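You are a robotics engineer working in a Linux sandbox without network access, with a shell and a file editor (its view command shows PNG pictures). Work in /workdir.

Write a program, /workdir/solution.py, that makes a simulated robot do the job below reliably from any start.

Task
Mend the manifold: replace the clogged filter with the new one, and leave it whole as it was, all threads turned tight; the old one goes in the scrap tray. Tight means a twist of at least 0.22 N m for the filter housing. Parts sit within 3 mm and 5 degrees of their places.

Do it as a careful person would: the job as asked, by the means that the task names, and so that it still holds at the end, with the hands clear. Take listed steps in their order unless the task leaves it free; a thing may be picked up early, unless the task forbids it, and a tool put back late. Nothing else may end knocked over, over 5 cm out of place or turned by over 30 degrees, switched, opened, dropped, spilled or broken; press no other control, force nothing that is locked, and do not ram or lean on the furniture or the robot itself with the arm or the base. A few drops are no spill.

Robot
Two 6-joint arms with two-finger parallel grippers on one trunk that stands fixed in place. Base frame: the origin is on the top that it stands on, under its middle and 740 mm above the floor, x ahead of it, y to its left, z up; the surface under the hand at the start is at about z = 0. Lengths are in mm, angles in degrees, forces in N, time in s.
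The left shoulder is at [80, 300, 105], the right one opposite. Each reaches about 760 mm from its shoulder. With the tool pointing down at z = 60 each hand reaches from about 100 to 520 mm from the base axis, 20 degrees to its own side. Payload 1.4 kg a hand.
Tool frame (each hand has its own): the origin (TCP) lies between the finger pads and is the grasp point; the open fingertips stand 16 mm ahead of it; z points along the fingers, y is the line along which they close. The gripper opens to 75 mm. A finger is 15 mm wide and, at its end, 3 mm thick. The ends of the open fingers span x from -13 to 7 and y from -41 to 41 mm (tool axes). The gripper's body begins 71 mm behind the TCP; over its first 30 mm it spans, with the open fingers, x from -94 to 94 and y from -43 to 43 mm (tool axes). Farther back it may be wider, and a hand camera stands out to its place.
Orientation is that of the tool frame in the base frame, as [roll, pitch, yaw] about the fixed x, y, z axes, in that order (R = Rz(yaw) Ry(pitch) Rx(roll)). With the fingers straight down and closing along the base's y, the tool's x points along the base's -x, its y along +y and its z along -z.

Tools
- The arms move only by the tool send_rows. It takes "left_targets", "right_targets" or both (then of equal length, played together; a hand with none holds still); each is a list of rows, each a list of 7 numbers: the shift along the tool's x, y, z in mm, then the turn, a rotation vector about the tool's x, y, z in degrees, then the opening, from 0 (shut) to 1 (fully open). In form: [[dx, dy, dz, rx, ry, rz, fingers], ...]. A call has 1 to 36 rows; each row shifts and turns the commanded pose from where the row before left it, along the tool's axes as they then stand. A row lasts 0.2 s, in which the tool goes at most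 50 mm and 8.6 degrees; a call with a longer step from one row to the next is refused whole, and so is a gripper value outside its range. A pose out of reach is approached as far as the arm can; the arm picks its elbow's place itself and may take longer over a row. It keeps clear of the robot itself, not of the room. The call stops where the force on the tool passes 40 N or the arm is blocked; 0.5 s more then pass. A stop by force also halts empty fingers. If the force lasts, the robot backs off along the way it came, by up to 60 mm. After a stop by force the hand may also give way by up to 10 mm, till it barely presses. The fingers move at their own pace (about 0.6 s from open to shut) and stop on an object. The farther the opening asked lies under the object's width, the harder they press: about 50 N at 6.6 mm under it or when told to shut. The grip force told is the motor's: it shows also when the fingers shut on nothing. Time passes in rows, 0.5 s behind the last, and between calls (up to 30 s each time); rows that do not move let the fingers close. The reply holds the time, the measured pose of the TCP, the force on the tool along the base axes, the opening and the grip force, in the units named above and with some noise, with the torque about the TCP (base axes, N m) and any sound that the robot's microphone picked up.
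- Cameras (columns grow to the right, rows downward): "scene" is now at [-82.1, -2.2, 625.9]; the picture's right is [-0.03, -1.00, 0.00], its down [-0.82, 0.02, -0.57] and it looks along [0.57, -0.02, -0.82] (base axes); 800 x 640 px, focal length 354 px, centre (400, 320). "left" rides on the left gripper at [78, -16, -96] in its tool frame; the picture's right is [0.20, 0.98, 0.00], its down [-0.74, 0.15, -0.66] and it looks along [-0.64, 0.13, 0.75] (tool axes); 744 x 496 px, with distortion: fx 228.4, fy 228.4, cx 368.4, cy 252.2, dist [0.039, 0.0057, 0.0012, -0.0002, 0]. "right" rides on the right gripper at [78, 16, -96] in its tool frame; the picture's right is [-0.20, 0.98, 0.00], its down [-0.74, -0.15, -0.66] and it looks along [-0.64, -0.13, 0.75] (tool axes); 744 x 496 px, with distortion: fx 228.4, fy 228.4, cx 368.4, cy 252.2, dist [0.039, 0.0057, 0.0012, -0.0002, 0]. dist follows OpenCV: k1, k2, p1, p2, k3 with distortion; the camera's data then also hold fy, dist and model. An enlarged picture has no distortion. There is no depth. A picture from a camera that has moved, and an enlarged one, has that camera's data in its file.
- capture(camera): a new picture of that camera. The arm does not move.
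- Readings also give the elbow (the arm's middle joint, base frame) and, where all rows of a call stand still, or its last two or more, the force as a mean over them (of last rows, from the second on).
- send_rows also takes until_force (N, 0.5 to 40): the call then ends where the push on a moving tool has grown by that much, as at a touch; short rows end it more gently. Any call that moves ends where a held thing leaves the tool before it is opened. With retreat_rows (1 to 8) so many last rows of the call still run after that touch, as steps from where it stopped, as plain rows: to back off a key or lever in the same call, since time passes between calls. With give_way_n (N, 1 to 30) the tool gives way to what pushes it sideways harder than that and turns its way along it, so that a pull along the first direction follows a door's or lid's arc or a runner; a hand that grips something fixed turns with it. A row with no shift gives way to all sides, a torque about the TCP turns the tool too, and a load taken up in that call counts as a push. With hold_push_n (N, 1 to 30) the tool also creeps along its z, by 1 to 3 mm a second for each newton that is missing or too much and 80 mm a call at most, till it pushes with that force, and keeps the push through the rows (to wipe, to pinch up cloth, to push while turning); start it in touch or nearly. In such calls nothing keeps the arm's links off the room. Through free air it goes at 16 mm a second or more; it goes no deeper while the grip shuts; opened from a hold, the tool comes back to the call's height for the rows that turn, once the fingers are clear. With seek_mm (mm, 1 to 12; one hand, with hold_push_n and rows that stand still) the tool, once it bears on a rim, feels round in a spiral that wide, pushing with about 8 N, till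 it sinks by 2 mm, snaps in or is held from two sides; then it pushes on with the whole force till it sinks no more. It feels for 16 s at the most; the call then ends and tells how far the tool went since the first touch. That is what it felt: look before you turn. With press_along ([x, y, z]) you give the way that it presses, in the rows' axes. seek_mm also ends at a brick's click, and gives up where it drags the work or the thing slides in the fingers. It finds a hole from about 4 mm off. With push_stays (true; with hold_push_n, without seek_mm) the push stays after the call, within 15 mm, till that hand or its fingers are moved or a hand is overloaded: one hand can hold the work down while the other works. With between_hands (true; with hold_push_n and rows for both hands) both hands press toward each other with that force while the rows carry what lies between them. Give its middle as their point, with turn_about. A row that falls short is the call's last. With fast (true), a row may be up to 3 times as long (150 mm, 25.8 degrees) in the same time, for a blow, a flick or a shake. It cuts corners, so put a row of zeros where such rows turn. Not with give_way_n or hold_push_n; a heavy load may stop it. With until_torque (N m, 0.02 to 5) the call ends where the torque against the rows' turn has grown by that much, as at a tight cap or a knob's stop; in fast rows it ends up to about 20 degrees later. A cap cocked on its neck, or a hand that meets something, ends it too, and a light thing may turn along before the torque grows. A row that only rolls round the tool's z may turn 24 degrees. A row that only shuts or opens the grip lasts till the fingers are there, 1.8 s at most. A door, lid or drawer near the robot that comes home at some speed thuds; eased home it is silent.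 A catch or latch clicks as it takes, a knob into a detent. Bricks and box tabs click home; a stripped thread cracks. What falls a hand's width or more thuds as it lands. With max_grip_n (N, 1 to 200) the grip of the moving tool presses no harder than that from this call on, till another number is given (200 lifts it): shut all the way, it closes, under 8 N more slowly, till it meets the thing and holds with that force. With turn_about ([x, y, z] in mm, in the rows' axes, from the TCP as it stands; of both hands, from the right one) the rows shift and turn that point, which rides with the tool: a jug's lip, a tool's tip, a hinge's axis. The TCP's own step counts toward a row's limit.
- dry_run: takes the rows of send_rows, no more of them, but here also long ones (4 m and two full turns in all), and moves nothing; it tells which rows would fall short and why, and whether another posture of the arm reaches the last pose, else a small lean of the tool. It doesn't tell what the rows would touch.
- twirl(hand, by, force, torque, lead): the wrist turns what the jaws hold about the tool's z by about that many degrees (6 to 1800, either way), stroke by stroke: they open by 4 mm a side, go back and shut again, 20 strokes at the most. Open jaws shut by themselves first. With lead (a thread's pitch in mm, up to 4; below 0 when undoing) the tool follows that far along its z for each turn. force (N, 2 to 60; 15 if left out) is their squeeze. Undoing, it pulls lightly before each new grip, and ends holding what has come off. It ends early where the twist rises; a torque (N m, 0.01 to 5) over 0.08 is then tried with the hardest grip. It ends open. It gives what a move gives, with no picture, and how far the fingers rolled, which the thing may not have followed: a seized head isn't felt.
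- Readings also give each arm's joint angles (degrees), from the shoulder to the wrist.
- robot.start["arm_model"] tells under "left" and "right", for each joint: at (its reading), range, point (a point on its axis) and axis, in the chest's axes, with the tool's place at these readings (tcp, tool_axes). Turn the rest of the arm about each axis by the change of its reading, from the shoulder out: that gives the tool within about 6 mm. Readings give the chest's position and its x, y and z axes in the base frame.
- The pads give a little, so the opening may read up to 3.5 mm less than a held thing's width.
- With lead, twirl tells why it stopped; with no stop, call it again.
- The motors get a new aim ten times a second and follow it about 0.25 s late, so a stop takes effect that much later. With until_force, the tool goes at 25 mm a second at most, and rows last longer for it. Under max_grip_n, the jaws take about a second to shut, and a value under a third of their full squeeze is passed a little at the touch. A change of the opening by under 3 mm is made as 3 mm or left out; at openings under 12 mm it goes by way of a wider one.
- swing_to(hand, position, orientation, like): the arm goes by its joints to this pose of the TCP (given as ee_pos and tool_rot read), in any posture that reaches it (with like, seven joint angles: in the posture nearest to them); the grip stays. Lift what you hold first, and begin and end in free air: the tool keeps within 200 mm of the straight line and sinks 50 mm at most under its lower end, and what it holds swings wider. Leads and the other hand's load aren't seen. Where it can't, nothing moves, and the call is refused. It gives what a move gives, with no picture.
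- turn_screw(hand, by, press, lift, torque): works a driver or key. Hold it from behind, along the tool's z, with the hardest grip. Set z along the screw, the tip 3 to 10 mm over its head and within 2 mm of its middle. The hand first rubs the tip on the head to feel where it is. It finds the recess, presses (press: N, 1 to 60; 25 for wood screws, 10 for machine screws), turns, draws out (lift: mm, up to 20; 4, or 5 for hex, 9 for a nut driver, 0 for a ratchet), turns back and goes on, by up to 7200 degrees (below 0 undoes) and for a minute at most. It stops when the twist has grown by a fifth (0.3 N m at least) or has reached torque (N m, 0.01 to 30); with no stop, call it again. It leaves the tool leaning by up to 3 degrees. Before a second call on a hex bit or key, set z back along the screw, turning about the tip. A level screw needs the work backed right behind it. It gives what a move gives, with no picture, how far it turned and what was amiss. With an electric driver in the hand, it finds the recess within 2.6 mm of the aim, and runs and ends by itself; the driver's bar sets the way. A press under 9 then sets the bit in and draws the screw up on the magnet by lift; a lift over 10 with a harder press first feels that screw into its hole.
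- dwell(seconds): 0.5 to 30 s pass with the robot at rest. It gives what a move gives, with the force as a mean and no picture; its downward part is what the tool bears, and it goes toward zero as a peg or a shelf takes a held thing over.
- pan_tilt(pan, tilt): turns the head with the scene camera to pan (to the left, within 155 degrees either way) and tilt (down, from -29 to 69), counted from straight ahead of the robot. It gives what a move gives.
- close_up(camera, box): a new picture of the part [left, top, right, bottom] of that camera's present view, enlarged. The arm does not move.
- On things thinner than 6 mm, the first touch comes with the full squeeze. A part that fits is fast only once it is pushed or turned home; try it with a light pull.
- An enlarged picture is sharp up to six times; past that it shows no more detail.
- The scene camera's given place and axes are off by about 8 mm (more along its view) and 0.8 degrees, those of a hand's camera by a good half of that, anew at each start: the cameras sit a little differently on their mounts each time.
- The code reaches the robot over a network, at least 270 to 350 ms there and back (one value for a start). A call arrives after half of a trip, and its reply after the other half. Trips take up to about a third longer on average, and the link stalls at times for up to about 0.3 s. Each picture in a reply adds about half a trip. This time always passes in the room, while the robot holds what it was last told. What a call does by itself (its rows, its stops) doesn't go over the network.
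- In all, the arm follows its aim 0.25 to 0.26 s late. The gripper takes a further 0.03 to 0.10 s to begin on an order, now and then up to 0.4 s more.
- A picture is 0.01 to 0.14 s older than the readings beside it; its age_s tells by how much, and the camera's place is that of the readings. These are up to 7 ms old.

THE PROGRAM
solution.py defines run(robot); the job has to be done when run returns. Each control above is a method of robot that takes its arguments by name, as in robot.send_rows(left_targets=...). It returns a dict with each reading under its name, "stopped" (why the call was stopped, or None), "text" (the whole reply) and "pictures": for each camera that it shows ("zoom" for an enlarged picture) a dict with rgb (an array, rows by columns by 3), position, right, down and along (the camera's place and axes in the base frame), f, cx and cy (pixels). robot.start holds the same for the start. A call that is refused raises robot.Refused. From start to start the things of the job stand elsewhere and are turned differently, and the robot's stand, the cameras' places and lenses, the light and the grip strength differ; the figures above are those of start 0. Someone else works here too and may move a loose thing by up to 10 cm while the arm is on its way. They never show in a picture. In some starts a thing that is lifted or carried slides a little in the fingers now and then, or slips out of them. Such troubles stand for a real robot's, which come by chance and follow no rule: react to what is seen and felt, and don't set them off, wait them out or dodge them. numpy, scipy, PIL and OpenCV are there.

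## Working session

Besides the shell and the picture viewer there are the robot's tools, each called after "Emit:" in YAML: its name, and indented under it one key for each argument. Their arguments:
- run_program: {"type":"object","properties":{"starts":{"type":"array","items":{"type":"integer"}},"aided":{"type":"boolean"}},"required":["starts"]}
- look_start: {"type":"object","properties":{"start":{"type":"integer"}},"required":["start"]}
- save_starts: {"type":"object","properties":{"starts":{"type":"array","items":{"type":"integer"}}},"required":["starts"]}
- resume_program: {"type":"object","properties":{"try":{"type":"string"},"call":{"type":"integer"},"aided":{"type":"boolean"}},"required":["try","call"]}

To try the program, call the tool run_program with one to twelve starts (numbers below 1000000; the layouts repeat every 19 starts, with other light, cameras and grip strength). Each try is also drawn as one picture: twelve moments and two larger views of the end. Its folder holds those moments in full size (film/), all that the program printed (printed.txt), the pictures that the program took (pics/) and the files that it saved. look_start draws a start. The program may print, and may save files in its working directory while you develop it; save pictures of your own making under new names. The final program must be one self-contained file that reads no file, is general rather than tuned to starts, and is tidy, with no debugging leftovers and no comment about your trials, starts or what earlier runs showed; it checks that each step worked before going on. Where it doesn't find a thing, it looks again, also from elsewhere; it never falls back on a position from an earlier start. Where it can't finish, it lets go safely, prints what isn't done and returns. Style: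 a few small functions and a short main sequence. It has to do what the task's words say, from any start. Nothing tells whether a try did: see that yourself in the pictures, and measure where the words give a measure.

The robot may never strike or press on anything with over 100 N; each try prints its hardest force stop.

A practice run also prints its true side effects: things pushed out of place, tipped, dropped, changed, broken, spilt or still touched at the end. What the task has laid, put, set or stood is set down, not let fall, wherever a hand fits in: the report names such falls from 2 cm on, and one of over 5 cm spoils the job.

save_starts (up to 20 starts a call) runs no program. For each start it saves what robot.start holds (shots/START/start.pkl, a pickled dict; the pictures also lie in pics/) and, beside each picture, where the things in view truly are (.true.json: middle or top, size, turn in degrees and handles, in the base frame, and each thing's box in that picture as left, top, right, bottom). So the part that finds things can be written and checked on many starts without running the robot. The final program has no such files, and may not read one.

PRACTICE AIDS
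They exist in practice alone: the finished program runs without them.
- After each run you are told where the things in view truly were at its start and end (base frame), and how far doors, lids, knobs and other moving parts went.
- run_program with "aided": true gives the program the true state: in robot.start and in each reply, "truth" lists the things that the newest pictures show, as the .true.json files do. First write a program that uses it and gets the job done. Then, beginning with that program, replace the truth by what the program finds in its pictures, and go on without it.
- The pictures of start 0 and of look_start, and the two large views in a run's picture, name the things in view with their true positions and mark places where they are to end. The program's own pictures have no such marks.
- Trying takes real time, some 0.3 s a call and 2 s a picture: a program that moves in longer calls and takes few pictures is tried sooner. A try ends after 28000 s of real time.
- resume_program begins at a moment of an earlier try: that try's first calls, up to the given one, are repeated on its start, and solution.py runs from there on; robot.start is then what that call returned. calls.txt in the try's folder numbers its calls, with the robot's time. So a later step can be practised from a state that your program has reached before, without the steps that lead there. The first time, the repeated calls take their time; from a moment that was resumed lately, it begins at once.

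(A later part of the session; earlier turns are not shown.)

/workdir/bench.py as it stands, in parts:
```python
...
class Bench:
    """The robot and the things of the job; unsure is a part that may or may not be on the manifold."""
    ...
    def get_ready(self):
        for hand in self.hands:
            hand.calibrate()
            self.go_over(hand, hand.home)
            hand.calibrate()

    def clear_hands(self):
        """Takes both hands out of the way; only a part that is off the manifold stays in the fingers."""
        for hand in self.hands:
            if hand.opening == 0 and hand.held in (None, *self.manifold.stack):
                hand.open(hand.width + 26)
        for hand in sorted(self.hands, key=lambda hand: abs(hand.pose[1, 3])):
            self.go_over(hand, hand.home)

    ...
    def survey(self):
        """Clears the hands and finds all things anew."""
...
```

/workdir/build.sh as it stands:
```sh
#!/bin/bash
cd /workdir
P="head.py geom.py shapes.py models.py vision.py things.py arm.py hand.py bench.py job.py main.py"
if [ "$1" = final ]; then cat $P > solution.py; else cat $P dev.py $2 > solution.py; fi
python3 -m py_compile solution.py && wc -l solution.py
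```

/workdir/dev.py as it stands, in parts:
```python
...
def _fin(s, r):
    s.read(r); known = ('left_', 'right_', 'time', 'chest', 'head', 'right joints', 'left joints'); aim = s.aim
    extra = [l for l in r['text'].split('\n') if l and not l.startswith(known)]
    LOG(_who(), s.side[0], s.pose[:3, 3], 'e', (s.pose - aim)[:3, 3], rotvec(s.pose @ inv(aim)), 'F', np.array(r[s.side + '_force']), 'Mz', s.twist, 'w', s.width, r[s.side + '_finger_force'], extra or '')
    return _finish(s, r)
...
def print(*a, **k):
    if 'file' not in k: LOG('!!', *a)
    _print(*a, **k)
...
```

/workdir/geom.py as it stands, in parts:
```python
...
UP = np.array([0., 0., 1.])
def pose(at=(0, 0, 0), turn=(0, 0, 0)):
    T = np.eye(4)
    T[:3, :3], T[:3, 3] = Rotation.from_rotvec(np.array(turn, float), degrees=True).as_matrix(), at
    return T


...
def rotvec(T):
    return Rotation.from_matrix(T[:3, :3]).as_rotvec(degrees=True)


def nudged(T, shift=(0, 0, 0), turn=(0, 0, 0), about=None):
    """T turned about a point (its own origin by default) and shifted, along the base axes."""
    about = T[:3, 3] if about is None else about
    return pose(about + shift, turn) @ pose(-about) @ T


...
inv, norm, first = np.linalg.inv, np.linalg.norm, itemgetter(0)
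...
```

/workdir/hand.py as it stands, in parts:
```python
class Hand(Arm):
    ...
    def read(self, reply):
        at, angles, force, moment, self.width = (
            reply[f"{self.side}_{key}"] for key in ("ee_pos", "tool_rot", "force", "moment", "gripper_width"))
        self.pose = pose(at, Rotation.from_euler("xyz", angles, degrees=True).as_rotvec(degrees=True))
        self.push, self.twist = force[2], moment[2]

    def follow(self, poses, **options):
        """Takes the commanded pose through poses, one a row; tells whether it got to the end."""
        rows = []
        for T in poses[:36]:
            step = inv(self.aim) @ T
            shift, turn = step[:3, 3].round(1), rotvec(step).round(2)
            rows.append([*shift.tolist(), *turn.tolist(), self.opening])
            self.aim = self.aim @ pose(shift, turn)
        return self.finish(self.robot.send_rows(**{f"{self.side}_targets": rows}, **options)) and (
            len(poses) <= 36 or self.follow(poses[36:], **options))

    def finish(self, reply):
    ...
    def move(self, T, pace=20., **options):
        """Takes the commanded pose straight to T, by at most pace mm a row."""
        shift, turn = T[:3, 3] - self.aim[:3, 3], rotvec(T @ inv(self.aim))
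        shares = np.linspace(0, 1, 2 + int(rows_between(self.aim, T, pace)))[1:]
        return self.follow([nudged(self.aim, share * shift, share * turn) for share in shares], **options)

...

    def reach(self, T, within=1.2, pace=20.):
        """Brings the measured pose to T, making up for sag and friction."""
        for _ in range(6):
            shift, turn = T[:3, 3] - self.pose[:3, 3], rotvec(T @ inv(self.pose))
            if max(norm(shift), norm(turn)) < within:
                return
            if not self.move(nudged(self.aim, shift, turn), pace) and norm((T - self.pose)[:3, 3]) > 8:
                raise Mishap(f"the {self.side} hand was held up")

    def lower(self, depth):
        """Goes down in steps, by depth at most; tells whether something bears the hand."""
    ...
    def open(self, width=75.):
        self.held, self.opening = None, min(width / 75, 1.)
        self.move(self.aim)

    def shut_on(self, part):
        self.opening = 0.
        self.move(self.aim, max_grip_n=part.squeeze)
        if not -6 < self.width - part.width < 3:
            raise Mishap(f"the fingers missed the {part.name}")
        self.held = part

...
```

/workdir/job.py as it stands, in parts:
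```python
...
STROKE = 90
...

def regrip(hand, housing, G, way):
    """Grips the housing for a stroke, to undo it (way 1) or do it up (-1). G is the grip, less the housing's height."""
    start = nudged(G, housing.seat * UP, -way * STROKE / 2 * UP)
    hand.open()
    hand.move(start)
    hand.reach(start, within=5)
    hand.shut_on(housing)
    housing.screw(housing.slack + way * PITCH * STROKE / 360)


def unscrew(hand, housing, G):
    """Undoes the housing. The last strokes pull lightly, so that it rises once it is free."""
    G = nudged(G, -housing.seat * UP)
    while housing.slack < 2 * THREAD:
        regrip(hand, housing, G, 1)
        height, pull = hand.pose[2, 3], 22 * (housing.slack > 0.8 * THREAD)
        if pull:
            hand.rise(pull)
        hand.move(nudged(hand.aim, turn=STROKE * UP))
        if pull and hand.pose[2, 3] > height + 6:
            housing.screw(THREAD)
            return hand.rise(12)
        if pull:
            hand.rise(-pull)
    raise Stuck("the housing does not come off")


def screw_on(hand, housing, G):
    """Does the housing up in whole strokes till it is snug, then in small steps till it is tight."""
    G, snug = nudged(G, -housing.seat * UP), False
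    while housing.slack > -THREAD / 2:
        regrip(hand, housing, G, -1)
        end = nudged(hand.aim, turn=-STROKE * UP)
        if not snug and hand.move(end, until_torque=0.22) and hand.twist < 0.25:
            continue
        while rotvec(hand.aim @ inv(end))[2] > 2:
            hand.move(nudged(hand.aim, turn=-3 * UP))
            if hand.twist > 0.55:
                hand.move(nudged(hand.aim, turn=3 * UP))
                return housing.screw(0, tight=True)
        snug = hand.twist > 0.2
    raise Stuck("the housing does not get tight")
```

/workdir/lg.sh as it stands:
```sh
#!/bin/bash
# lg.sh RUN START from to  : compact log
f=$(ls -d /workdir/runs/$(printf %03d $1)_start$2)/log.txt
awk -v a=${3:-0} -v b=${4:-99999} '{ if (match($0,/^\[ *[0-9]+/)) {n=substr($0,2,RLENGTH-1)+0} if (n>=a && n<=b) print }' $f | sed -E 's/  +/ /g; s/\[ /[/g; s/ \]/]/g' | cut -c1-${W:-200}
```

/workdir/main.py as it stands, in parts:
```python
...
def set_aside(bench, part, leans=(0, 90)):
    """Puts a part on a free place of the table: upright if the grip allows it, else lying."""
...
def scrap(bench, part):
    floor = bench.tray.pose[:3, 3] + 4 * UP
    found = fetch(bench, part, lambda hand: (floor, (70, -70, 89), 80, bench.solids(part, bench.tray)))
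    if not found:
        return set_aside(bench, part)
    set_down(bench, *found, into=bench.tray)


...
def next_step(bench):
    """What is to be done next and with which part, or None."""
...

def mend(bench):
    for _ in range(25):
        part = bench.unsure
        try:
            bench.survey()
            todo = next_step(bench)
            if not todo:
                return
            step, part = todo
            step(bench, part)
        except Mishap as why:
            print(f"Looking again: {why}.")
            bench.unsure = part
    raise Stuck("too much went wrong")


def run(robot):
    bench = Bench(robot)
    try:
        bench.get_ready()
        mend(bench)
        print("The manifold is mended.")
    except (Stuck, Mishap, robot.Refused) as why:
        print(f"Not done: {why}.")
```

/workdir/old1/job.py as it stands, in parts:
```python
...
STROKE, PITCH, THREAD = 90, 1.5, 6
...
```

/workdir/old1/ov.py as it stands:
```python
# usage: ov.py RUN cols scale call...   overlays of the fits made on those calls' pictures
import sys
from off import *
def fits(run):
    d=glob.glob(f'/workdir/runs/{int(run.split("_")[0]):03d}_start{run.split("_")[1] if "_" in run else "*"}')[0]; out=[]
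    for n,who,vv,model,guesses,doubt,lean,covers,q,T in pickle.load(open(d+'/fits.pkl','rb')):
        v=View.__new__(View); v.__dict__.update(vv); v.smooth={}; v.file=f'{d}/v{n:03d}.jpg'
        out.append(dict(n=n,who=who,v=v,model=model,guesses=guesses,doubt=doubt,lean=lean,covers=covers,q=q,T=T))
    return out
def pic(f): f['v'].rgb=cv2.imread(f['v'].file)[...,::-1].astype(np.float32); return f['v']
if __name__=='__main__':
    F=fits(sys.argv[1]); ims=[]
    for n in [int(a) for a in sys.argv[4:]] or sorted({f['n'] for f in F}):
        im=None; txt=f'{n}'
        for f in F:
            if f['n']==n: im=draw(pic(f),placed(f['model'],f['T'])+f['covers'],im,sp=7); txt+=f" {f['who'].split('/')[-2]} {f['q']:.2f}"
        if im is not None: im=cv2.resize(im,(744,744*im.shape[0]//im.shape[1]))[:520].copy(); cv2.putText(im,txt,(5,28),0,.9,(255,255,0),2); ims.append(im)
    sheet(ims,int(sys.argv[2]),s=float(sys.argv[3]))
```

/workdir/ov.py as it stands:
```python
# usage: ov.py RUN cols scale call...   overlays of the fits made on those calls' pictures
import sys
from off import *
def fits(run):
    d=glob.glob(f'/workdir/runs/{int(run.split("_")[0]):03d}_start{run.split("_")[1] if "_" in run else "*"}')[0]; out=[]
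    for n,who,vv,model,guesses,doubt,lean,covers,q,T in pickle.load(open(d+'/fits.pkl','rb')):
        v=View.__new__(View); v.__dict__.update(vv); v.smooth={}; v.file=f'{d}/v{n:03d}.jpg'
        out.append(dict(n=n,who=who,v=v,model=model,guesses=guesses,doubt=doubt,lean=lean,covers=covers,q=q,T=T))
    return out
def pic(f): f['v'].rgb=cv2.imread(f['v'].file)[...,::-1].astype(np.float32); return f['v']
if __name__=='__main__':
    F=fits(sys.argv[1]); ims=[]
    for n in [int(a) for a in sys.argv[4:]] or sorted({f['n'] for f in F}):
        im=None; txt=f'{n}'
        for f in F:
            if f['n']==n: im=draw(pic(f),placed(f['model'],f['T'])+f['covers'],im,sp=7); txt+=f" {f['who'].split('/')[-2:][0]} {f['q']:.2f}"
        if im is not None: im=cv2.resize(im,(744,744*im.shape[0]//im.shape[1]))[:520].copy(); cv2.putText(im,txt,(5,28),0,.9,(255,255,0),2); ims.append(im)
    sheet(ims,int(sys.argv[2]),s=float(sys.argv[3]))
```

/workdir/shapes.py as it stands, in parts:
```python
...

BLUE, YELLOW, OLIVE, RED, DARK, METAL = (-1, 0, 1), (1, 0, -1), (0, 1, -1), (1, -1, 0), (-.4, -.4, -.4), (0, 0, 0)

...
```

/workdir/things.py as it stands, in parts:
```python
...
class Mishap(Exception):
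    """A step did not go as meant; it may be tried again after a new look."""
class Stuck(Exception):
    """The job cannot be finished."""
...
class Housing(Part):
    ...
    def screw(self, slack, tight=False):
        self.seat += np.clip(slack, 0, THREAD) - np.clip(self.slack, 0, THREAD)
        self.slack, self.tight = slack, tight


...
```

View /workdir/tmp/a.jpg

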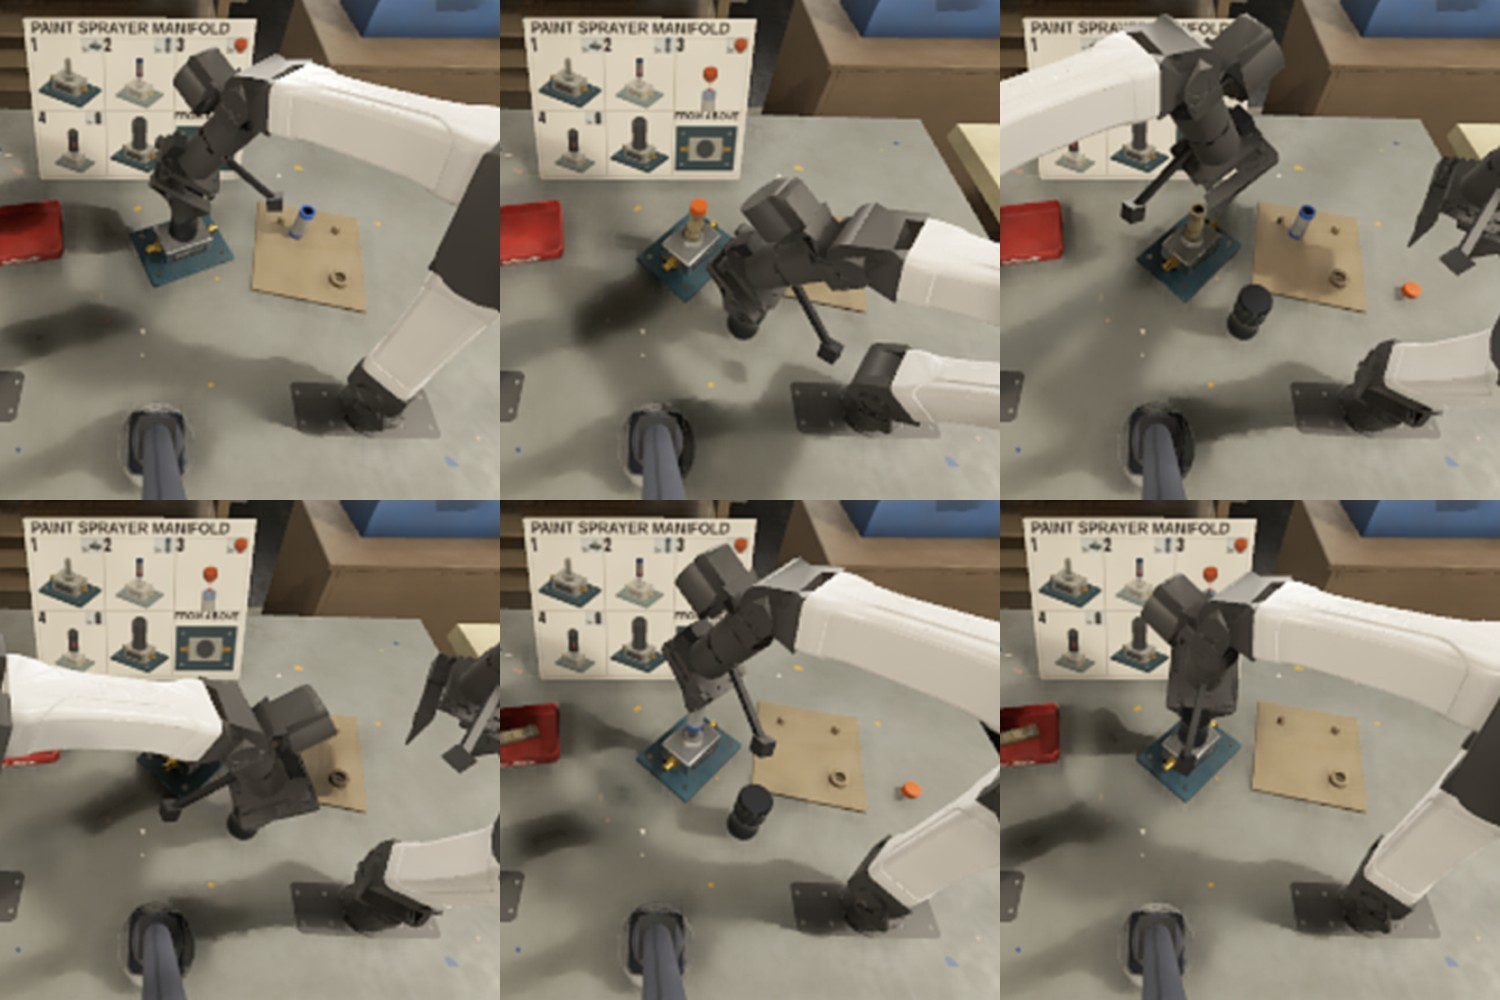

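```bash
cd /workdir && W=175 ./lg.sh 23 13 | grep -E "fit survey" | sed -E 's/fit survey\/(find )?//; s/ d=42//; s/moved.*axis/ax/' | awk '{$2="";print}' | head -70
```

```text
[8  mani q=0.69 [318.8 -51.9 132.3] ax [0.6 -0.2 57.3]
[9  tray q=0.88 [330.8 248.2 17.] ax [2.7 -0.1 57.2]
[10  filter q=0.98 [355.1 -271.6 43.2] ax [-0.9 0.4 -57.3]
[142  mani q=0.24 [308.1 -69.9 126.7] ax [-0. -1.2 57.3]
[143  mani q=0.59 [303.6 -69. 132.8] ax [-0. -0.6 57.3]
[144  mani q=0.29 [542.9 -94.2 174.4] ax [5.7 4.7 56.8]
[145  tray q=0.88 [330.8 248.2 17.] ax [2.7 -0.1 57.2]
[146  filter q=0.98 [354.2 -271.1 44.4] ax [0.8 -0.4 57.3]
[147  sto/hou q=0.91 [167.4 -149. 60.4] ax [0.3 -0. 57.3]
[183  mani q=0.58 [304. -68.6 132.6] ax [0.1 -0.4 57.3]
[184  mani q=0.59 [303.7 -68.5 133.] ax [0.1 -0.4 57.3]
[185  mani q=0.27 [571.3 -115.4 145.] ax [6.8 3.6 56.8]
[186  tray q=0.88 [330.7 248.2 17.] ax [2.7 -0.1 57.2]
[187  filter q=0.98 [354.3 -271.1 44.3] ax [0.7 -0.4 57.3]
[188  sto/hou q=0.96 [242.2 -448.6 5.2] ax [0. 0.7 57.3]
[189  sto/hou q=0.91 [167. -148.8 61.1] ax [0.3 0. 57.3]
[226  mani q=0.55 [303.5 -67.6 136.] ax [0.9 -0.2 57.3]
[227  mani q=0.57 [303.6 -67.6 135.9] ax [0.9 -0.2 57.3]
[228  mani q=0.29 [571.1 -115.3 145.2] ax [6.7 3.7 56.8]
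[229  tray q=0.87 [324.5 253.5 16.4] ax [2.6 -0.1 57.2]
[230  filter q=0.45 [318.5 248.3 26.5] ax [-20.7 53.4 0.6]
[231  filter q=0.27 [617.4 -641. 19.2] ax [-57.3 -0.2 0.4]
[232  filter q=0.46 [318.4 248.2 26.6] ax [-20.9 53.4 0.8]
[233  filter q=0.13 [568.9 -140.5 8.8] ax [57. 5.4 -0.1]
[234  filter q=0.22 [567.6 -86.3 8.] ax [57.1 -4.2 0.7]
[235  filter q=0.13 [382.2 -328.6 26.5] ax [56.8 0.2 -7.6]
[236  filter q=0.21 [257.3 -214.1 3.9] ax [9.6 56.2 -5.5]
[237  filter q=0.98 [354.3 -271.1 44.3] ax [0.7 -0.4 57.3]
[238  sto/hou q=0.96 [242.5 -448.8 4.9] ax [-0.1 0.5 57.3]
[239  sto/hou q=0.91 [167.1 -148.9 60.9] ax [0.3 0. 57.3]
[301  mani q=0.62 [303. -66.8 135.2] ax [0.1 0.5 57.3]
[302  sto/hou q=0.96 [242.6 -449. 4.7] ax [-0.2 0.7 57.3]
[303  sto/hou q=0.92 [167.2 -148.9 60.8] ax [0.3 0. 57.3]
[346  mani q=0.60 [302.6 -66.3 135.9] ax [0.1 0.8 57.3]
[347  sto/hou q=0.92 [167.2 -148.9 60.8] ax [0.3 0. 57.3]
[423  mani q=0.67 [304.3 -67.6 133.6] ax [0.5 -0. 57.3]
[515  mani q=0.65 [303.9 -67.5 134.1] ax [0.4 0. 57.3]
```

```bash
cd /workdir
python3 ov.py 23_13 2 0.9 230 143 260 406
```

```text
(no output)
```

View /workdir/tmp/a.jpg

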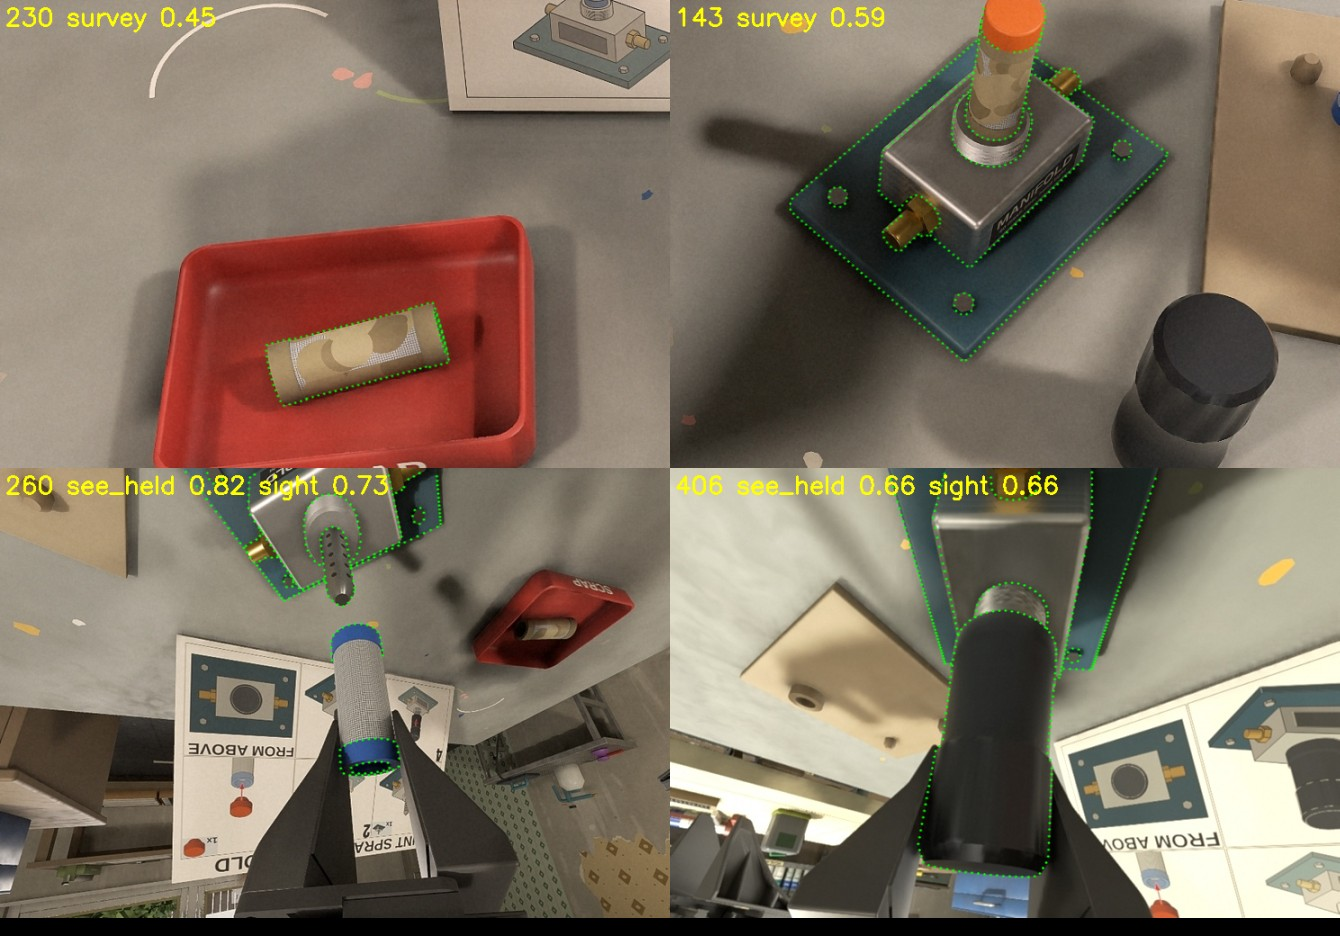

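```bash
cd /workdir && python3 - <<'E'
import re
def sub(f,a,b):
    s=open(f).read(); assert s.count(a)==1,(f,a,s.count(a)); open(f,'w').write(s.replace(a,b))
sub('shapes.py','BLUE, YELLOW, OLIVE, RED, DARK, METAL = (-1, 0, 1), (1, 0, -1), (0, 1, -1), (1, -1, 0), (-.4, -.4, -.4), (0, 0, 0)',
'BLUE, YELLOW, RED, OLIVE = (-1, 0, 1), (1, 0, -1), (1, -1, 0), (-.25, 1.25, -1)\nDARK, METAL = (-.4, -.4, -.4), (0, 0, 0)')
sub('hand.py','''        rows = []
        for T in poses[:36]:
            step = inv(self.aim) @ T
            shift, turn = step[:3, 3].round(1), rotvec(step).round(2)
            rows.append([*shift.tolist(), *turn.tolist(), self.opening])
            self.aim = self.aim @ pose(shift, turn)
        return self.finish(self.robot.send_rows(**{f"{self.side}_targets": rows}, **options)) and (
            len(poses) <= 36 or self.follow(poses[36:], **options))
''','''        rows, aim = [], self.aim
        for T in poses[:36]:
            step = inv(aim) @ T
            shift, turn = step[:3, 3].round(1), rotvec(step).round(2)
            rows.append([*shift.tolist(), *turn.tolist(), self.opening])
            aim = aim @ pose(shift, turn)
        reply, self.aim = self.robot.send_rows(**{f"{self.side}_targets": rows}, **options), aim
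        return self.finish(reply) and (len(poses) <= 36 or self.follow(poses[36:], **options))
''')
sub('hand.py','''            if not self.move(nudged(self.aim, shift, turn), pace) and norm((T - self.pose)[:3, 3]) > 8:
                raise Mishap(f"the {self.side} hand was held up")
''','''            went = self.move(nudged(self.aim, shift, turn), pace)
            if (self.lag() > 18) if went else norm((T - self.pose)[:3, 3]) > 8:
                self.move(self.pose)
                raise Mishap(f"the {self.side} hand was held up")
''')
sub('hand.py','''    def reach(self, T''','''    def lag(self):
        return norm((self.aim - self.pose)[:3, 3])

    def reach(self, T''')
s=open('job.py').read()
a=s.index('def regrip'); b=s.index('def screw_on')
s=s[:a]+'''def regrip(hand, housing, G, way):
    """Grips the housing for a stroke, to undo it (way 1) or do it up (-1). G is the grip, less the housing's height."""
    start = nudged(G, housing.seat * UP, -way * STROKE / 2 * UP)
    hand.open()
    hand.move(start)
    hand.reach(start, within=5)
    hand.shut_on(housing)
    if norm((hand.pose - start)[:2, 3]) > 8:
        raise Mishap("the manifold has shifted")
    housing.screw(housing.slack + way * PITCH * STROKE / 360)


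def comes_free(hand):
    """Pulls lightly upward, and farther if the hand follows; goes back if it does not."""
    start = hand.pose
    for pull in (22, 36):
        hand.move(nudged(start, pull * UP))
        if hand.aim[2, 3] - hand.pose[2, 3] > 16 or hand.pose[2, 3] < start[2, 3] + 6:
            hand.move(start)
            return False
    return True


def unscrew(hand, housing, G):
    """Undoes the housing stroke by stroke, and tries to lift it once the thread should be nearly out."""
    G = nudged(G, -housing.seat * UP)
    while housing.slack < 2 * THREAD:
        limit = 0.3 if housing.slack > PITCH / 3 else 1.5
        regrip(hand, housing, G, 1)
        turned_freely = hand.move(nudged(hand.aim, turn=STROKE * UP), until_torque=limit)
        if (housing.slack > 0.9 * THREAD or not turned_freely) and comes_free(hand):
            return housing.screw(THREAD)
    raise Stuck("the housing does not come off")


'''+s[b:]
open('job.py','w').write(s)
sub('main.py','(floor, (70, -70, 89), 80,','(floor, (60, -60), 80,')
s=open('main.py').read()
a=s.index('def mend')
s=s[:a]+'''def mend(bench):
    for _ in range(25):
        part = bench.unsure
        try:
            bench.survey()
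            todo = next_step(bench)
            if not todo:
                return
            step, part = todo
            step(bench, part)
        except (Mishap, bench.robot.Refused) as why:
            print(f"Looking again: {why}.")
            bench.unsure = part
    raise Stuck("too much went wrong")


def give_up(bench, why):
    """Sets down what the hands hold, takes them away, and tells what is left to do."""
    trouble, stack = (Stuck, Mishap, bench.robot.Refused), bench.manifold.stack
    for hand in bench.hands:
        with suppress(*trouble):
            if hand.held and hand.held not in stack:
                set_aside(bench, hand.held)
        with suppress(*trouble):
            if hand.held and hand.lower(300):
                hand.open()
    with suppress(*trouble):
        bench.clear_hands()
    left = ["scrapping the old filter"] * (not bench.scrapped)
    left += [f"putting on the {part.name}" for part in (bench.new, bench.stopper, bench.housing)
             if part not in stack or bench.old in stack]
    print(f"Stopped, as {why}. Not done: {', '.join(left + ['tightening the housing'])}.")


def run(robot):
    bench = Bench(robot)
    try:
        bench.get_ready()
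        mend(bench)
        print("The manifold is mended.")
    except (Stuck, Mishap, robot.Refused) as why:
        give_up(bench, why)
'''
open('main.py','w').write(s)
sub('dev.py',"'Mz', s.twist,","'M', str((np.array(r[s.side + '_moment']) * 100).astype(int)),")
E
./build.sh dev
```

```text
1140 solution.py
```

Emit:
run_program:
  starts: [0,5,8,7,14,17]
  aided: true

```text
start 0: the program ran to its end; ended at 2372 s after 1858 calls; force stops 0; side effects: none; picture: runs/024_start0/film.png
truly, at the start (base frame, mm): sprayer manifold middle [260.0, -93.0, 61.0], turned -114.0 degrees; new filter middle [286.0, -231.0, 44.0], turned -134.0 degrees; filter housing middle [260.0, -93.0, 104.0], turned -114.0 degrees; scrap tray inside top [282.0, 189.0, 4.0], turned -62.0 degrees; sprayer leaflet middle [503.0, -183.0, 133.0], turned -88.0 degrees; sprayer parts board middle [262.0, -326.0, 12.0], turned -80.0 degrees; scrap tray middle [282.0, 189.0, 15.0], turned -62.0 degrees
truly, at the end (base frame, mm): sprayer manifold middle [260.0, -93.0, 61.0], turned -114.0 degrees; new filter middle [260.0, -93.0, 101.0], turned -103.0 degrees; filter stopper middle [177.0, -465.0, 11.0], turned -165.0 degrees; filter housing middle [334.0, -474.0, 52.0], turned 120.0 degrees; clogged filter middle [284.0, 182.0, 17.0], turned 7.0 degrees; scrap tray inside top [287.0, 191.0, 4.0], turned -64.0 degrees; sprayer parts board middle [262.0, -326.0, 12.0], turned -80.0 degrees; scrap tray middle [287.0, 191.0, 15.0], turned -64.0 degrees; sprayer leaflet middle [503.0, -183.0, 133.0], turned -88.0 degrees
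Looking again: the old filter is not where it was.
Looking again: the stopper is not where it was.
Looking again: the right hand was held up.
Looking again: the right hand was held up.
Looking again: the right hand was held up.
Looking again: the right hand was held up.
Looking again: the right hand was held up.
Looking again: the right hand was held up.
Looking again: the right hand was held up.
Looking again: the right hand was held up.
Looking again: the right hand was held up.
Looking again: the right hand was held up.
Looking again: the right hand was held up.
Looking again: the right hand was held up.
Looking again: the right hand was held up.
Looking again: the right hand was held up.
Looking again: the right hand was held up.
Looking again: the right hand was held up.
Looking again: the right hand was held up.
Looking again: the right hand was held up.
Stopped, as too much went wrong. Not done: putting on the stopper, putting on the housing, tightening the housing.

start 5: the program ran to its end; ended at 297 s after 171 calls; force stops 0; side effects: none; picture: runs/024_start5/film.png
truly, at the start (base frame, mm): sprayer manifold middle [154.0, -64.0, 61.0], turned -65.0 degrees; new filter middle [293.0, -298.0, 44.0], turned 149.0 degrees; filter housing middle [154.0, -64.0, 104.0], turned -65.0 degrees; scrap tray inside top [260.0, 144.0, 4.0], turned -82.0 degrees; sprayer parts board middle [295.0, -353.0, 12.0], turned -97.0 degrees; scrap tray middle [260.0, 144.0, 15.0], turned -82.0 degrees; sprayer leaflet middle [494.0, 22.0, 133.0], turned -87.0 degrees
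truly, at the end (base frame, mm): sprayer manifold middle [154.0, -66.0, 61.0], turned -66.0 degrees; new filter middle [293.0, -298.0, 44.0], turned 149.0 degrees; filter stopper middle [108.0, 74.0, 12.0], turned -103.0 degrees; filter housing middle [263.0, -177.0, 52.0], turned -105.0 degrees; clogged filter middle [153.0, -66.0, 101.0], turned -66.0 degrees; scrap tray inside top [261.0, 144.0, 4.0], turned -82.0 degrees; sprayer parts board middle [295.0, -353.0, 12.0], turned -97.0 degrees; scrap tray middle [261.0, 144.0, 15.0], turned -82.0 degrees
Looking again: the left hand was held up.
Looking again: the left hand was held up.
Looking again: the left hand was held up.
Looking again: the left hand was held up.
Looking again: the left hand was held up.
Looking again: the left hand was held up.
Looking again: the left hand was held up.
Looking again: the left hand was held up.
Looking again: the left hand was held up.
Looking again: the left hand was held up.
Looking again: the left hand was held up.
Looking again: the left hand was held up.
Looking again: the left hand was held up.
Looking again: the left hand was held up.
Looking again: the left hand was held up.
Looking again: the left hand was held up.
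Looking again: the left hand was held up.
Looking again: the left hand was held up.
Looking again: the left hand was held up.
Looking again: the left hand was held up.
Looking again: the left hand was held up.
Looking again: the left hand was held up.
Looking again: the left hand was held up.
Looking again: the left hand was held up.
Stopped, as too much went wrong. Not done: scrapping the old filter, putting on the new filter, putting on the stopper, putting on the housing, tightening the housing.

start 8: the program ran to its end; ended at 415 s after 268 calls; force stops 0; side effects: none; picture: runs/024_start8/film.png
truly, at the start (base frame, mm): sprayer manifold middle [188.0, -11.0, 61.0], turned -114.0 degrees; new filter middle [425.0, -247.0, 13.0], turned -94.0 degrees; filter housing middle [188.0, -11.0, 104.0], turned -114.0 degrees; scrap tray inside top [374.0, 225.0, 4.0], turned -68.0 degrees; scrap tray middle [374.0, 225.0, 15.0], turned -68.0 degrees; sprayer parts board middle [279.0, -285.0, 12.0], turned -93.0 degrees; sprayer leaflet middle [587.0, 4.0, 133.0], turned -93.0 degrees
truly, at the end (base frame, mm): sprayer manifold middle [192.0, -16.0, 61.0], turned -110.0 degrees; new filter middle [87.0, -12.0, 13.0], turned 105.0 degrees; filter stopper middle [261.0, 103.0, 11.0], turned -91.0 degrees; filter housing middle [295.0, -128.0, 52.0], turned -174.0 degrees; clogged filter middle [417.0, 230.0, 17.0], turned -165.0 degrees; scrap tray inside top [378.0, 227.0, 4.0], turned -70.0 degrees; scrap tray middle [378.0, 227.0, 15.0], turned -70.0 degrees; sprayer parts board middle [279.0, -285.0, 12.0], turned -93.0 degrees; sprayer leaflet middle [588.0, 8.0, 133.0], turned -93.0 degrees
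Looking again: the right hand was held up.
Looking again: a pose is out of reach.
Looking again: a pose is out of reach.
Looking again: a pose is out of reach.
Looking again: a pose is out of reach.
Looking again: a pose is out of reach.
Looking again: a pose is out of reach.
Looking again: a pose is out of reach.
Looking again: a pose is out of reach.
Looking again: a pose is out of reach.
Looking again: a pose is out of reach.
Looking again: a pose is out of reach.
Looking again: a pose is out of reach.
Looking again: a pose is out of reach.
Looking again: a pose is out of reach.
Looking again: a pose is out of reach.
Looking again: a pose is out of reach.
Looking again: a pose is out of reach.
Looking again: a pose is out of reach.
Looking again: a pose is out of reach.
Looking again: a pose is out of reach.
Looking again: a pose is out of reach.
Stopped, as too much went wrong. Not done: putting on the new filter, putting on the stopper, putting on the housing, tightening the housing.

start 7: the program ran to its end; ended at 972 s after 686 calls; force stops 0; side effects: none; picture: runs/024_start7/film.png
truly, at the start (base frame, mm): sprayer manifold middle [187.0, 30.0, 61.0], turned -106.0 degrees; new filter middle [267.0, -147.0, 44.0], turned -99.0 degrees; filter housing middle [187.0, 30.0, 104.0], turned -106.0 degrees; scrap tray inside top [243.0, 359.0, 4.0], turned -95.0 degrees; scrap tray middle [243.0, 359.0, 15.0], turned -95.0 degrees; sprayer parts board middle [255.0, -215.0, 12.0], turned -72.0 degrees; sprayer leaflet middle [517.0, 56.0, 133.0], turned -96.0 degrees
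truly, at the end (base frame, mm): sprayer manifold middle [188.0, 29.0, 61.0], turned -105.0 degrees; new filter middle [130.0, -106.0, 35.0], turned -59.0 degrees; filter stopper middle [297.0, -366.0, 11.0], turned 165.0 degrees; filter housing middle [300.0, -26.0, 52.0], turned -131.0 degrees; clogged filter middle [248.0, 358.0, 17.0], turned 71.0 degrees; scrap tray inside top [243.0, 359.0, 4.0], turned -95.0 degrees; scrap tray middle [243.0, 359.0, 15.0], turned -95.0 degrees; sprayer parts board middle [255.0, -215.0, 12.0], turned -72.0 degrees; laser level switch middle [320.0, -770.0, 147.0], turned to -10.0 degrees (shut -10.0, open 10.0); laser level middle [320.0, -770.0, 95.0], turned 90.0 degrees; sprayer leaflet middle [517.0, 56.0, 133.0], turned -96.0 degrees
truly, parts that move: laser level switch turns from -10 (shut) to 10 (open) degrees: -10 at the start, -10 to -10 on the way, -10 at the end
Looking again: the old filter is not where it was.
Looking again: the manifold is not where it was.
Looking again: the right hand was held up.
Looking again: the right hand was held up.
Looking again: the right hand was held up.
Looking again: the right hand was held up.
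Looking again: the right hand was held up.
Looking again: the right hand was held up.
Looking again: the right hand was held up.
Looking again: the right hand was held up.
Looking again: the right hand was held up.
Looking again: the right hand was held up.
Looking again: the right hand was held up.
Looking again: the right hand was held up.
Looking again: the right hand was held up.
Looking again: the right hand was held up.
Looking again: the right hand was held up.
Looking again: the right hand was held up.
Looking again: the right hand was held up.
Looking again: the right hand was held up.
Stopped, as too much went wrong. Not done: putting on the new filter, putting on the stopper, putting on the housing, tightening the housing.

start 14: the program ran to its end; ended at 922 s after 642 calls; force stops 0; side effects: none; picture: runs/024_start14/film.png
truly, at the start (base frame, mm): sprayer manifold middle [249.0, 37.0, 61.0], turned -116.0 degrees; new filter middle [324.0, -245.0, 44.0], turned -170.0 degrees; filter housing middle [249.0, 37.0, 104.0], turned -116.0 degrees; scrap tray inside top [233.0, 244.0, 4.0], turned -89.0 degrees; scrap tray middle [233.0, 244.0, 15.0], turned -89.0 degrees; sprayer parts board middle [249.0, -192.0, 12.0], turned -101.0 degrees; sprayer leaflet middle [501.0, -16.0, 133.0], turned -89.0 degrees
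truly, at the end (base frame, mm): sprayer manifold middle [249.0, 37.0, 61.0], turned -116.0 degrees; new filter middle [324.0, -245.0, 44.0], turned -170.0 degrees; filter stopper middle [248.0, -359.0, 12.0], turned 160.0 degrees; filter housing middle [341.0, -73.0, 52.0], turned -172.0 degrees; clogged filter middle [145.0, 117.0, 35.0], turned -140.0 degrees; scrap tray inside top [233.0, 244.0, 4.0], turned -89.0 degrees; scrap tray middle [233.0, 244.0, 15.0], turned -89.0 degrees; sprayer parts board middle [249.0, -192.0, 12.0], turned -101.0 degrees; sprayer leaflet middle [501.0, -16.0, 133.0], turned -89.0 degrees; laser level switch middle [320.0, -820.0, 147.0], turned to -10.0 degrees (shut -10.0, open 10.0)
truly, parts that move: laser level switch turns from -10 (shut) to 10 (open) degrees: -10 at the start, -10 to -10 on the way, -10 at the end
Looking again: the right hand was held up.
Looking again: the right hand was held up.
Looking again: the right hand was held up.
Looking again: the right hand was held up.
Looking again: the right hand was held up.
Looking again: the right hand was held up.
Looking again: the right hand was held up.
Looking again: the right hand was held up.
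Looking again: the right hand was held up.
Looking again: the right hand was held up.
Looking again: the right hand was held up.
Looking again: the right hand was held up.
Looking again: the right hand was held up.
Looking again: the right hand was held up.
Looking again: the right hand was held up.
Looking again: the right hand was held up.
Looking again: the right hand was held up.
Looking again: the old filter is not where it was.
Looking again: the left hand was held up.
Looking again: the left hand was held up.
Looking again: the left hand was held up.
Looking again: the left hand was held up.
Stopped, as too much went wrong. Not done: scrapping the old filter, putting on the new filter, putting on the stopper, putting on the housing, tightening the housing.

start 17: the program ran to its end; ended at 384 s after 235 calls; force stops 0; side effects: none; picture: runs/024_start17/film.png
truly, at the start (base frame, mm): sprayer manifold middle [277.0, -17.0, 61.0], turned -101.0 degrees; new filter middle [346.0, -197.0, 44.0], turned 78.0 degrees; filter housing middle [277.0, -17.0, 104.0], turned -101.0 degrees; scrap tray inside top [221.0, 211.0, 4.0], turned -114.0 degrees; sprayer parts board middle [250.0, -243.0, 12.0], turned -88.0 degrees; sprayer leaflet middle [505.0, 123.0, 133.0], turned -83.0 degrees; scrap tray middle [221.0, 211.0, 15.0], turned -114.0 degrees
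truly, at the end (base frame, mm): sprayer manifold middle [277.0, -17.0, 61.0], turned -101.0 degrees; new filter middle [346.0, -197.0, 44.0], turned 78.0 degrees; filter stopper middle [290.0, -400.0, 11.0], turned -176.0 degrees; filter housing middle [144.0, -98.0, 52.0], turned -46.0 degrees; clogged filter middle [223.0, 201.0, 17.0], turned 22.0 degrees; scrap tray inside top [208.0, 206.0, 4.0], turned -113.0 degrees; scrap tray middle [208.0, 206.0, 15.0], turned -113.0 degrees; sprayer parts board middle [250.0, -243.0, 12.0], turned -88.0 degrees; sprayer leaflet middle [505.0, 123.0, 133.0], turned -83.0 degrees; laser level switch middle [320.0, -820.0, 147.0], turned to -10.0 degrees (shut -10.0, open 10.0); laser level middle [320.0, -820.0, 95.0], turned 90.0 degrees
truly, parts that move: laser level switch turns from -10 (shut) to 10 (open) degrees: -10 at the start, -10 to -10 on the way, -10 at the end
Looking again: the left hand was held up.
Looking again: the left hand was held up.
Looking again: the left hand was held up.
Looking again: the left hand was held up.
Looking again: the left hand was held up.
Looking again: the left hand was held up.
Looking again: the left hand was held up.
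Looking again: the left hand was held up.
Looking again: the left hand was held up.
Looking again: the left hand was held up.
Looking again: the left hand was held up.
Looking again: the left hand was held up.
Looking again: the left hand was held up.
Looking again: the left hand was held up.
Looking again: the left hand was held up.
Looking again: the left hand was held up.
Looking again: the left hand was held up.
Looking again: the left hand was held up.
Looking again: the left hand was held up.
Looking again: the left hand was held up.
Looking again: the left hand was held up.
Looking again: the left hand was held up.
Stopped, as too much went wrong. Not done: scrapping the old filter, putting on the new filter, putting on the stopper, putting on the housing, tightening the housing.
```

```bash
cd /workdir; cat > mis.sh <<'E'
#!/bin/bash
# mis.sh RUN START [count] [context]: the lines before each mishap
W=${W:-330} ./lg.sh $1 $2 | grep -v -E "\] T |fit survey" | grep -B${4:-2} -m${3:-3} '!!' | sed -E 's/ w [0-9.]+ [0-9.]+ / /'
E
chmod +x mis.sh; for s in 0 5 8 7 14 17; do echo "## $s"; ./mis.sh 24 $s 3 2; done
```

```text
## 0
[249 401.8] fit take/see_held/see filter q=0.20 d=5 [264.2 -84.2 163.8] moved [-3.2 3.5 0.6] axis [1.7 -0.7 57.3]
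[249 401.8] fit take/see_held/see filter q=0.22 d=15 [264.1 -83.9 170.7] moved [-3.3 3.7 7.5] axis [4. -3.1 57.1]
[249 401.8] !! Looking again: the old filter is not where it was.
--
[570 805.4] fit take/close_in/see sto/hou q=0.04 d=35 [295.3 -467. 7.6] moved [25.5 21.7 -2.9] axis [0. -0.1 57.3]
[570 805.4] fit take/close_in/see sto/hou q=0.09 d=45 [287.9 -457.9 69.8] moved [18.2 30.8 59.3] axis [0.3 -0.4 57.3]
[570 805.4] !! Looking again: the stopper is not where it was.
--
[618 862.8] take/close_in/go_over r [144.1 -401.7 160.4] e [1.4 1.2 1.7] [0.1 -0. 1.] F [-1. -0.3 2.3] M [4 -2 4] 
[619 864.0] take/close_in/go_over r [142.6 -400.8 138.4] e [-0.1 2.1 69.4] [0.3 0.1 0.6] F [-0.1 0.2 1.5] M [3 -2 3] ["right hand out of reach, approached as far as the arm can: row 2 (row 2: the arm would meet the robot's body; short by 22.0 mm and 0.0 degrees)"]
[619 864.0] !! Looking again: the right hand was held up.
## 5
[142 261.8] fit set_aside/take/filter_came_along tray q=0.91 d=2 [149. -89.9 170.8] moved [0. -1. -0.4] axis [-0. 0.8 57.3]
[143 264.9] set_aside/set_down/go_over l [2.1 -8.4 216.4] e [-170.1 -162.2 4.6] [-5.3 15.1 -10.] F [0.3 0.7 -0.7] M [-3 -4 1] ["left hand out of reach, approached as far as the arm can: row 5 (row 5: the arm would meet the robot's body; short by 8.0 mm and 1.0 degrees)"]
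[143 264.9] !! Looking again: the left hand was held up.
[143 264.9] == survey ['old'] unsure stopper held ['stopper', None]
[144 266.0] survey/clear_hands/go_over l [1.6 -7.7 216.7] e [-239.8 -392.2 13.9] [-18.4 -11.4 -104.1] F [0.2 -1.5 1.] M [-1 -2 -2] ["left hand out of reach, approached as far as the arm can: row 1 (row 1: the arm would meet the robot's body; short by 34.0 mm and 6.0 degrees)"]
[144 266.0] !! Looking again: the left hand was held up.
[144 266.0] == survey ['old'] unsure stopper held ['stopper', None]
[145 267.1] survey/clear_hands/go_over l [1.6 -7.7 216.6] e [-239.8 -392.2 13.7] [-18.4 -11.4 -104.1] F [1.2 -1.9 0.9] M [-6 -3 -5] ["left hand out of reach, approached as far as the arm can: row 1 (row 1: the arm would meet the robot's body; short by 35.0 mm and 6.0 degrees)"]
[145 267.1] !! Looking again: the left hand was held up.
## 8
[244 388.6] insert/line_up/reach r [128. -24.4 225.4] e [7.6 4.2 -2.4] [0.9 0.2 0.9] F [-1.3 0.9 -0.6] M [1 0 -1] ['right hand out of reach, approached as far as the arm can: row 1 (row 1: joint 5 at its end (1 is at the shoulder); short by 9.0 mm and 1.0 degrees)']
[245 389.6] insert/line_up/reach r [128. -24.4 225.4] e [0. 0. 0.] [0. -0. -0.1] F [0.6 0.4 -0.6] M [1 0 4] 
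[245 389.6] !! Looking again: the right hand was held up.
[245 389.6] == survey [] unsure new held [None, 'new']
[245 389.6] !! Looking again: a pose is out of reach.
[245 389.6] == survey [] unsure new held [None, 'new']
[245 389.6] !! Looking again: a pose is out of reach.
## 7
[186 318.8] fit take/see_held/see filter q=0.39 d=5 [195.3 25.2 167.8] moved [-0.4 2.3 1.] axis [0.3 0.1 57.3]
[186 318.8] fit take/see_held/see filter q=0.39 d=15 [195.2 25.3 167.9] moved [-0.5 2.4 1.1] axis [0.3 0.2 57.3]
[186 318.8] !! Looking again: the old filter is not where it was.
--
[334 497.5] fit put_on/check_seat/see mani q=0.42 d=6 [194.5 32.8 133.9] moved [1.8 -3.1 2.8] axis [-2.1 1. 57.3]
[334 497.5] fit put_on/check_seat/see mani q=0.42 d=16 [194.5 32.8 133.9] moved [1.8 -3.1 2.8] axis [-2.1 1. 57.3]
[334 497.5] !! Looking again: the manifold is not where it was.
--
[393 577.6] take/close_in/reach r [139. -105.4 77.2] e [1.2 0.5 21.4] [0.4 0.8 -0.7] F [0.1 -1.2 0.9] M [1 10 -6] ["right hand out of reach, approached as far as the arm can: row 2 (row 2: the arm would meet the robot's body; short by 17.0 mm and 1.0 degrees)"]
[394 578.6] take/close_in/reach r [138.9 -105.5 77.1] e [-0.1 -0.1 -0.1] [0. -0. -0.] F [0.7 0.1 0.6] M [-2 4 1] 
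[394 578.6] !! Looking again: the right hand was held up.
## 14
[153 281.5] set_aside/set_down/reach r [256.1 -357.7 79.9] e [-1.7 0.5 25.8] [0.3 -0. 0.4] F [0.4 -2.1 0.4] M [0 4 5] ["right hand out of reach, approached as far as the arm can: row 1 (row 1: the arm would meet the robot's body; short by 9.0 mm and 0.0 degrees)"]
[154 282.6] set_aside/set_down/reach r [256.1 -357.6 79.9] e [0. 0.1 0.] [0. 0.1 0.] F [-0.1 -0.4 -0.3] M [3 5 1] 
[154 282.6] !! Looking again: the right hand was held up.
--
[169 302.7] set_aside/set_down/reach r [257.8 -359.1 78.5] e [0.7 -2.7 14.2] [0.7 -0.1 -1.1] F [-0.6 -0.9 1.] M [0 4 -1] ["right hand out of reach, approached as far as the arm can: row 1 (row 1: the arm would meet the robot's body; short by 16.0 mm and 1.0 degrees)"]
[170 303.8] set_aside/set_down/reach r [257.7 -359.1 78.4] e [-0.1 0. -0.1] [-0. -0. -0.] F [-0.6 0. 0.7] M [-1 4 -2] 
[170 303.8] !! Looking again: the right hand was held up.
--
[185 323.9] set_aside/set_down/reach r [258.4 -356.2 81.3] e [2.4 2.8 20.4] [-0.1 -0. 0.8] F [0.6 -1.2 2.2] M [0 5 3] ["right hand out of reach, approached as far as the arm can: row 1 (row 1: the arm would meet the robot's body; short by 6.0 mm and 0.0 degrees)"]
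[186 325.0] set_aside/set_down/reach r [258.4 -356.2 81.2] e [0. 0. -0.1] [-0. -0. 0.] F [-0.3 -0.2 0.8] M [2 2 0] 
[186 325.0] !! Looking again: the right hand was held up.
## 17
[212 359.3] == survey [] unsure None held [None, None]
[213 360.4] survey/clear_hands/go_over l [211.2 222. 75.7] e [-1.2 -0.1 -43.5] [-1. 0.1 0.2] F [-0.9 -1.5 -1.2] M [-3 -5 0] ["left hand out of reach, approached as far as the arm can: row 1 (row 1: the arm would meet the robot's body; short by 7.0 mm and 0.0 degrees)"]
[213 360.4] !! Looking again: the left hand was held up.
[213 360.4] == survey [] unsure None held [None, None]
[214 361.5] survey/clear_hands/go_over l [211.4 221.9 76.2] e [0.2 -0.1 -43.] [0. -0.1 -0.1] F [-0.3 -0.5 -0.8] M [-5 -2 -4] ["left hand out of reach, approached as far as the arm can: row 1 (row 1: the arm would meet the robot's body; short by 22.0 mm and 0.0 degrees)"]
[214 361.5] !! Looking again: the left hand was held up.
[214 361.5] == survey [] unsure None held [None, None]
[215 362.6] survey/clear_hands/go_over l [211.4 221.9 76.2] e [0. 0. -43.] [0. -0. 0.] F [-0.2 -1. -0.9] M [-1 -5 -5] ["left hand out of reach, approached as far as the arm can: row 1 (row 1: the arm would meet the robot's body; short by 21.0 mm and 0.0 degrees)"]
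[215 362.6] !! Looking again: the left hand was held up.
```

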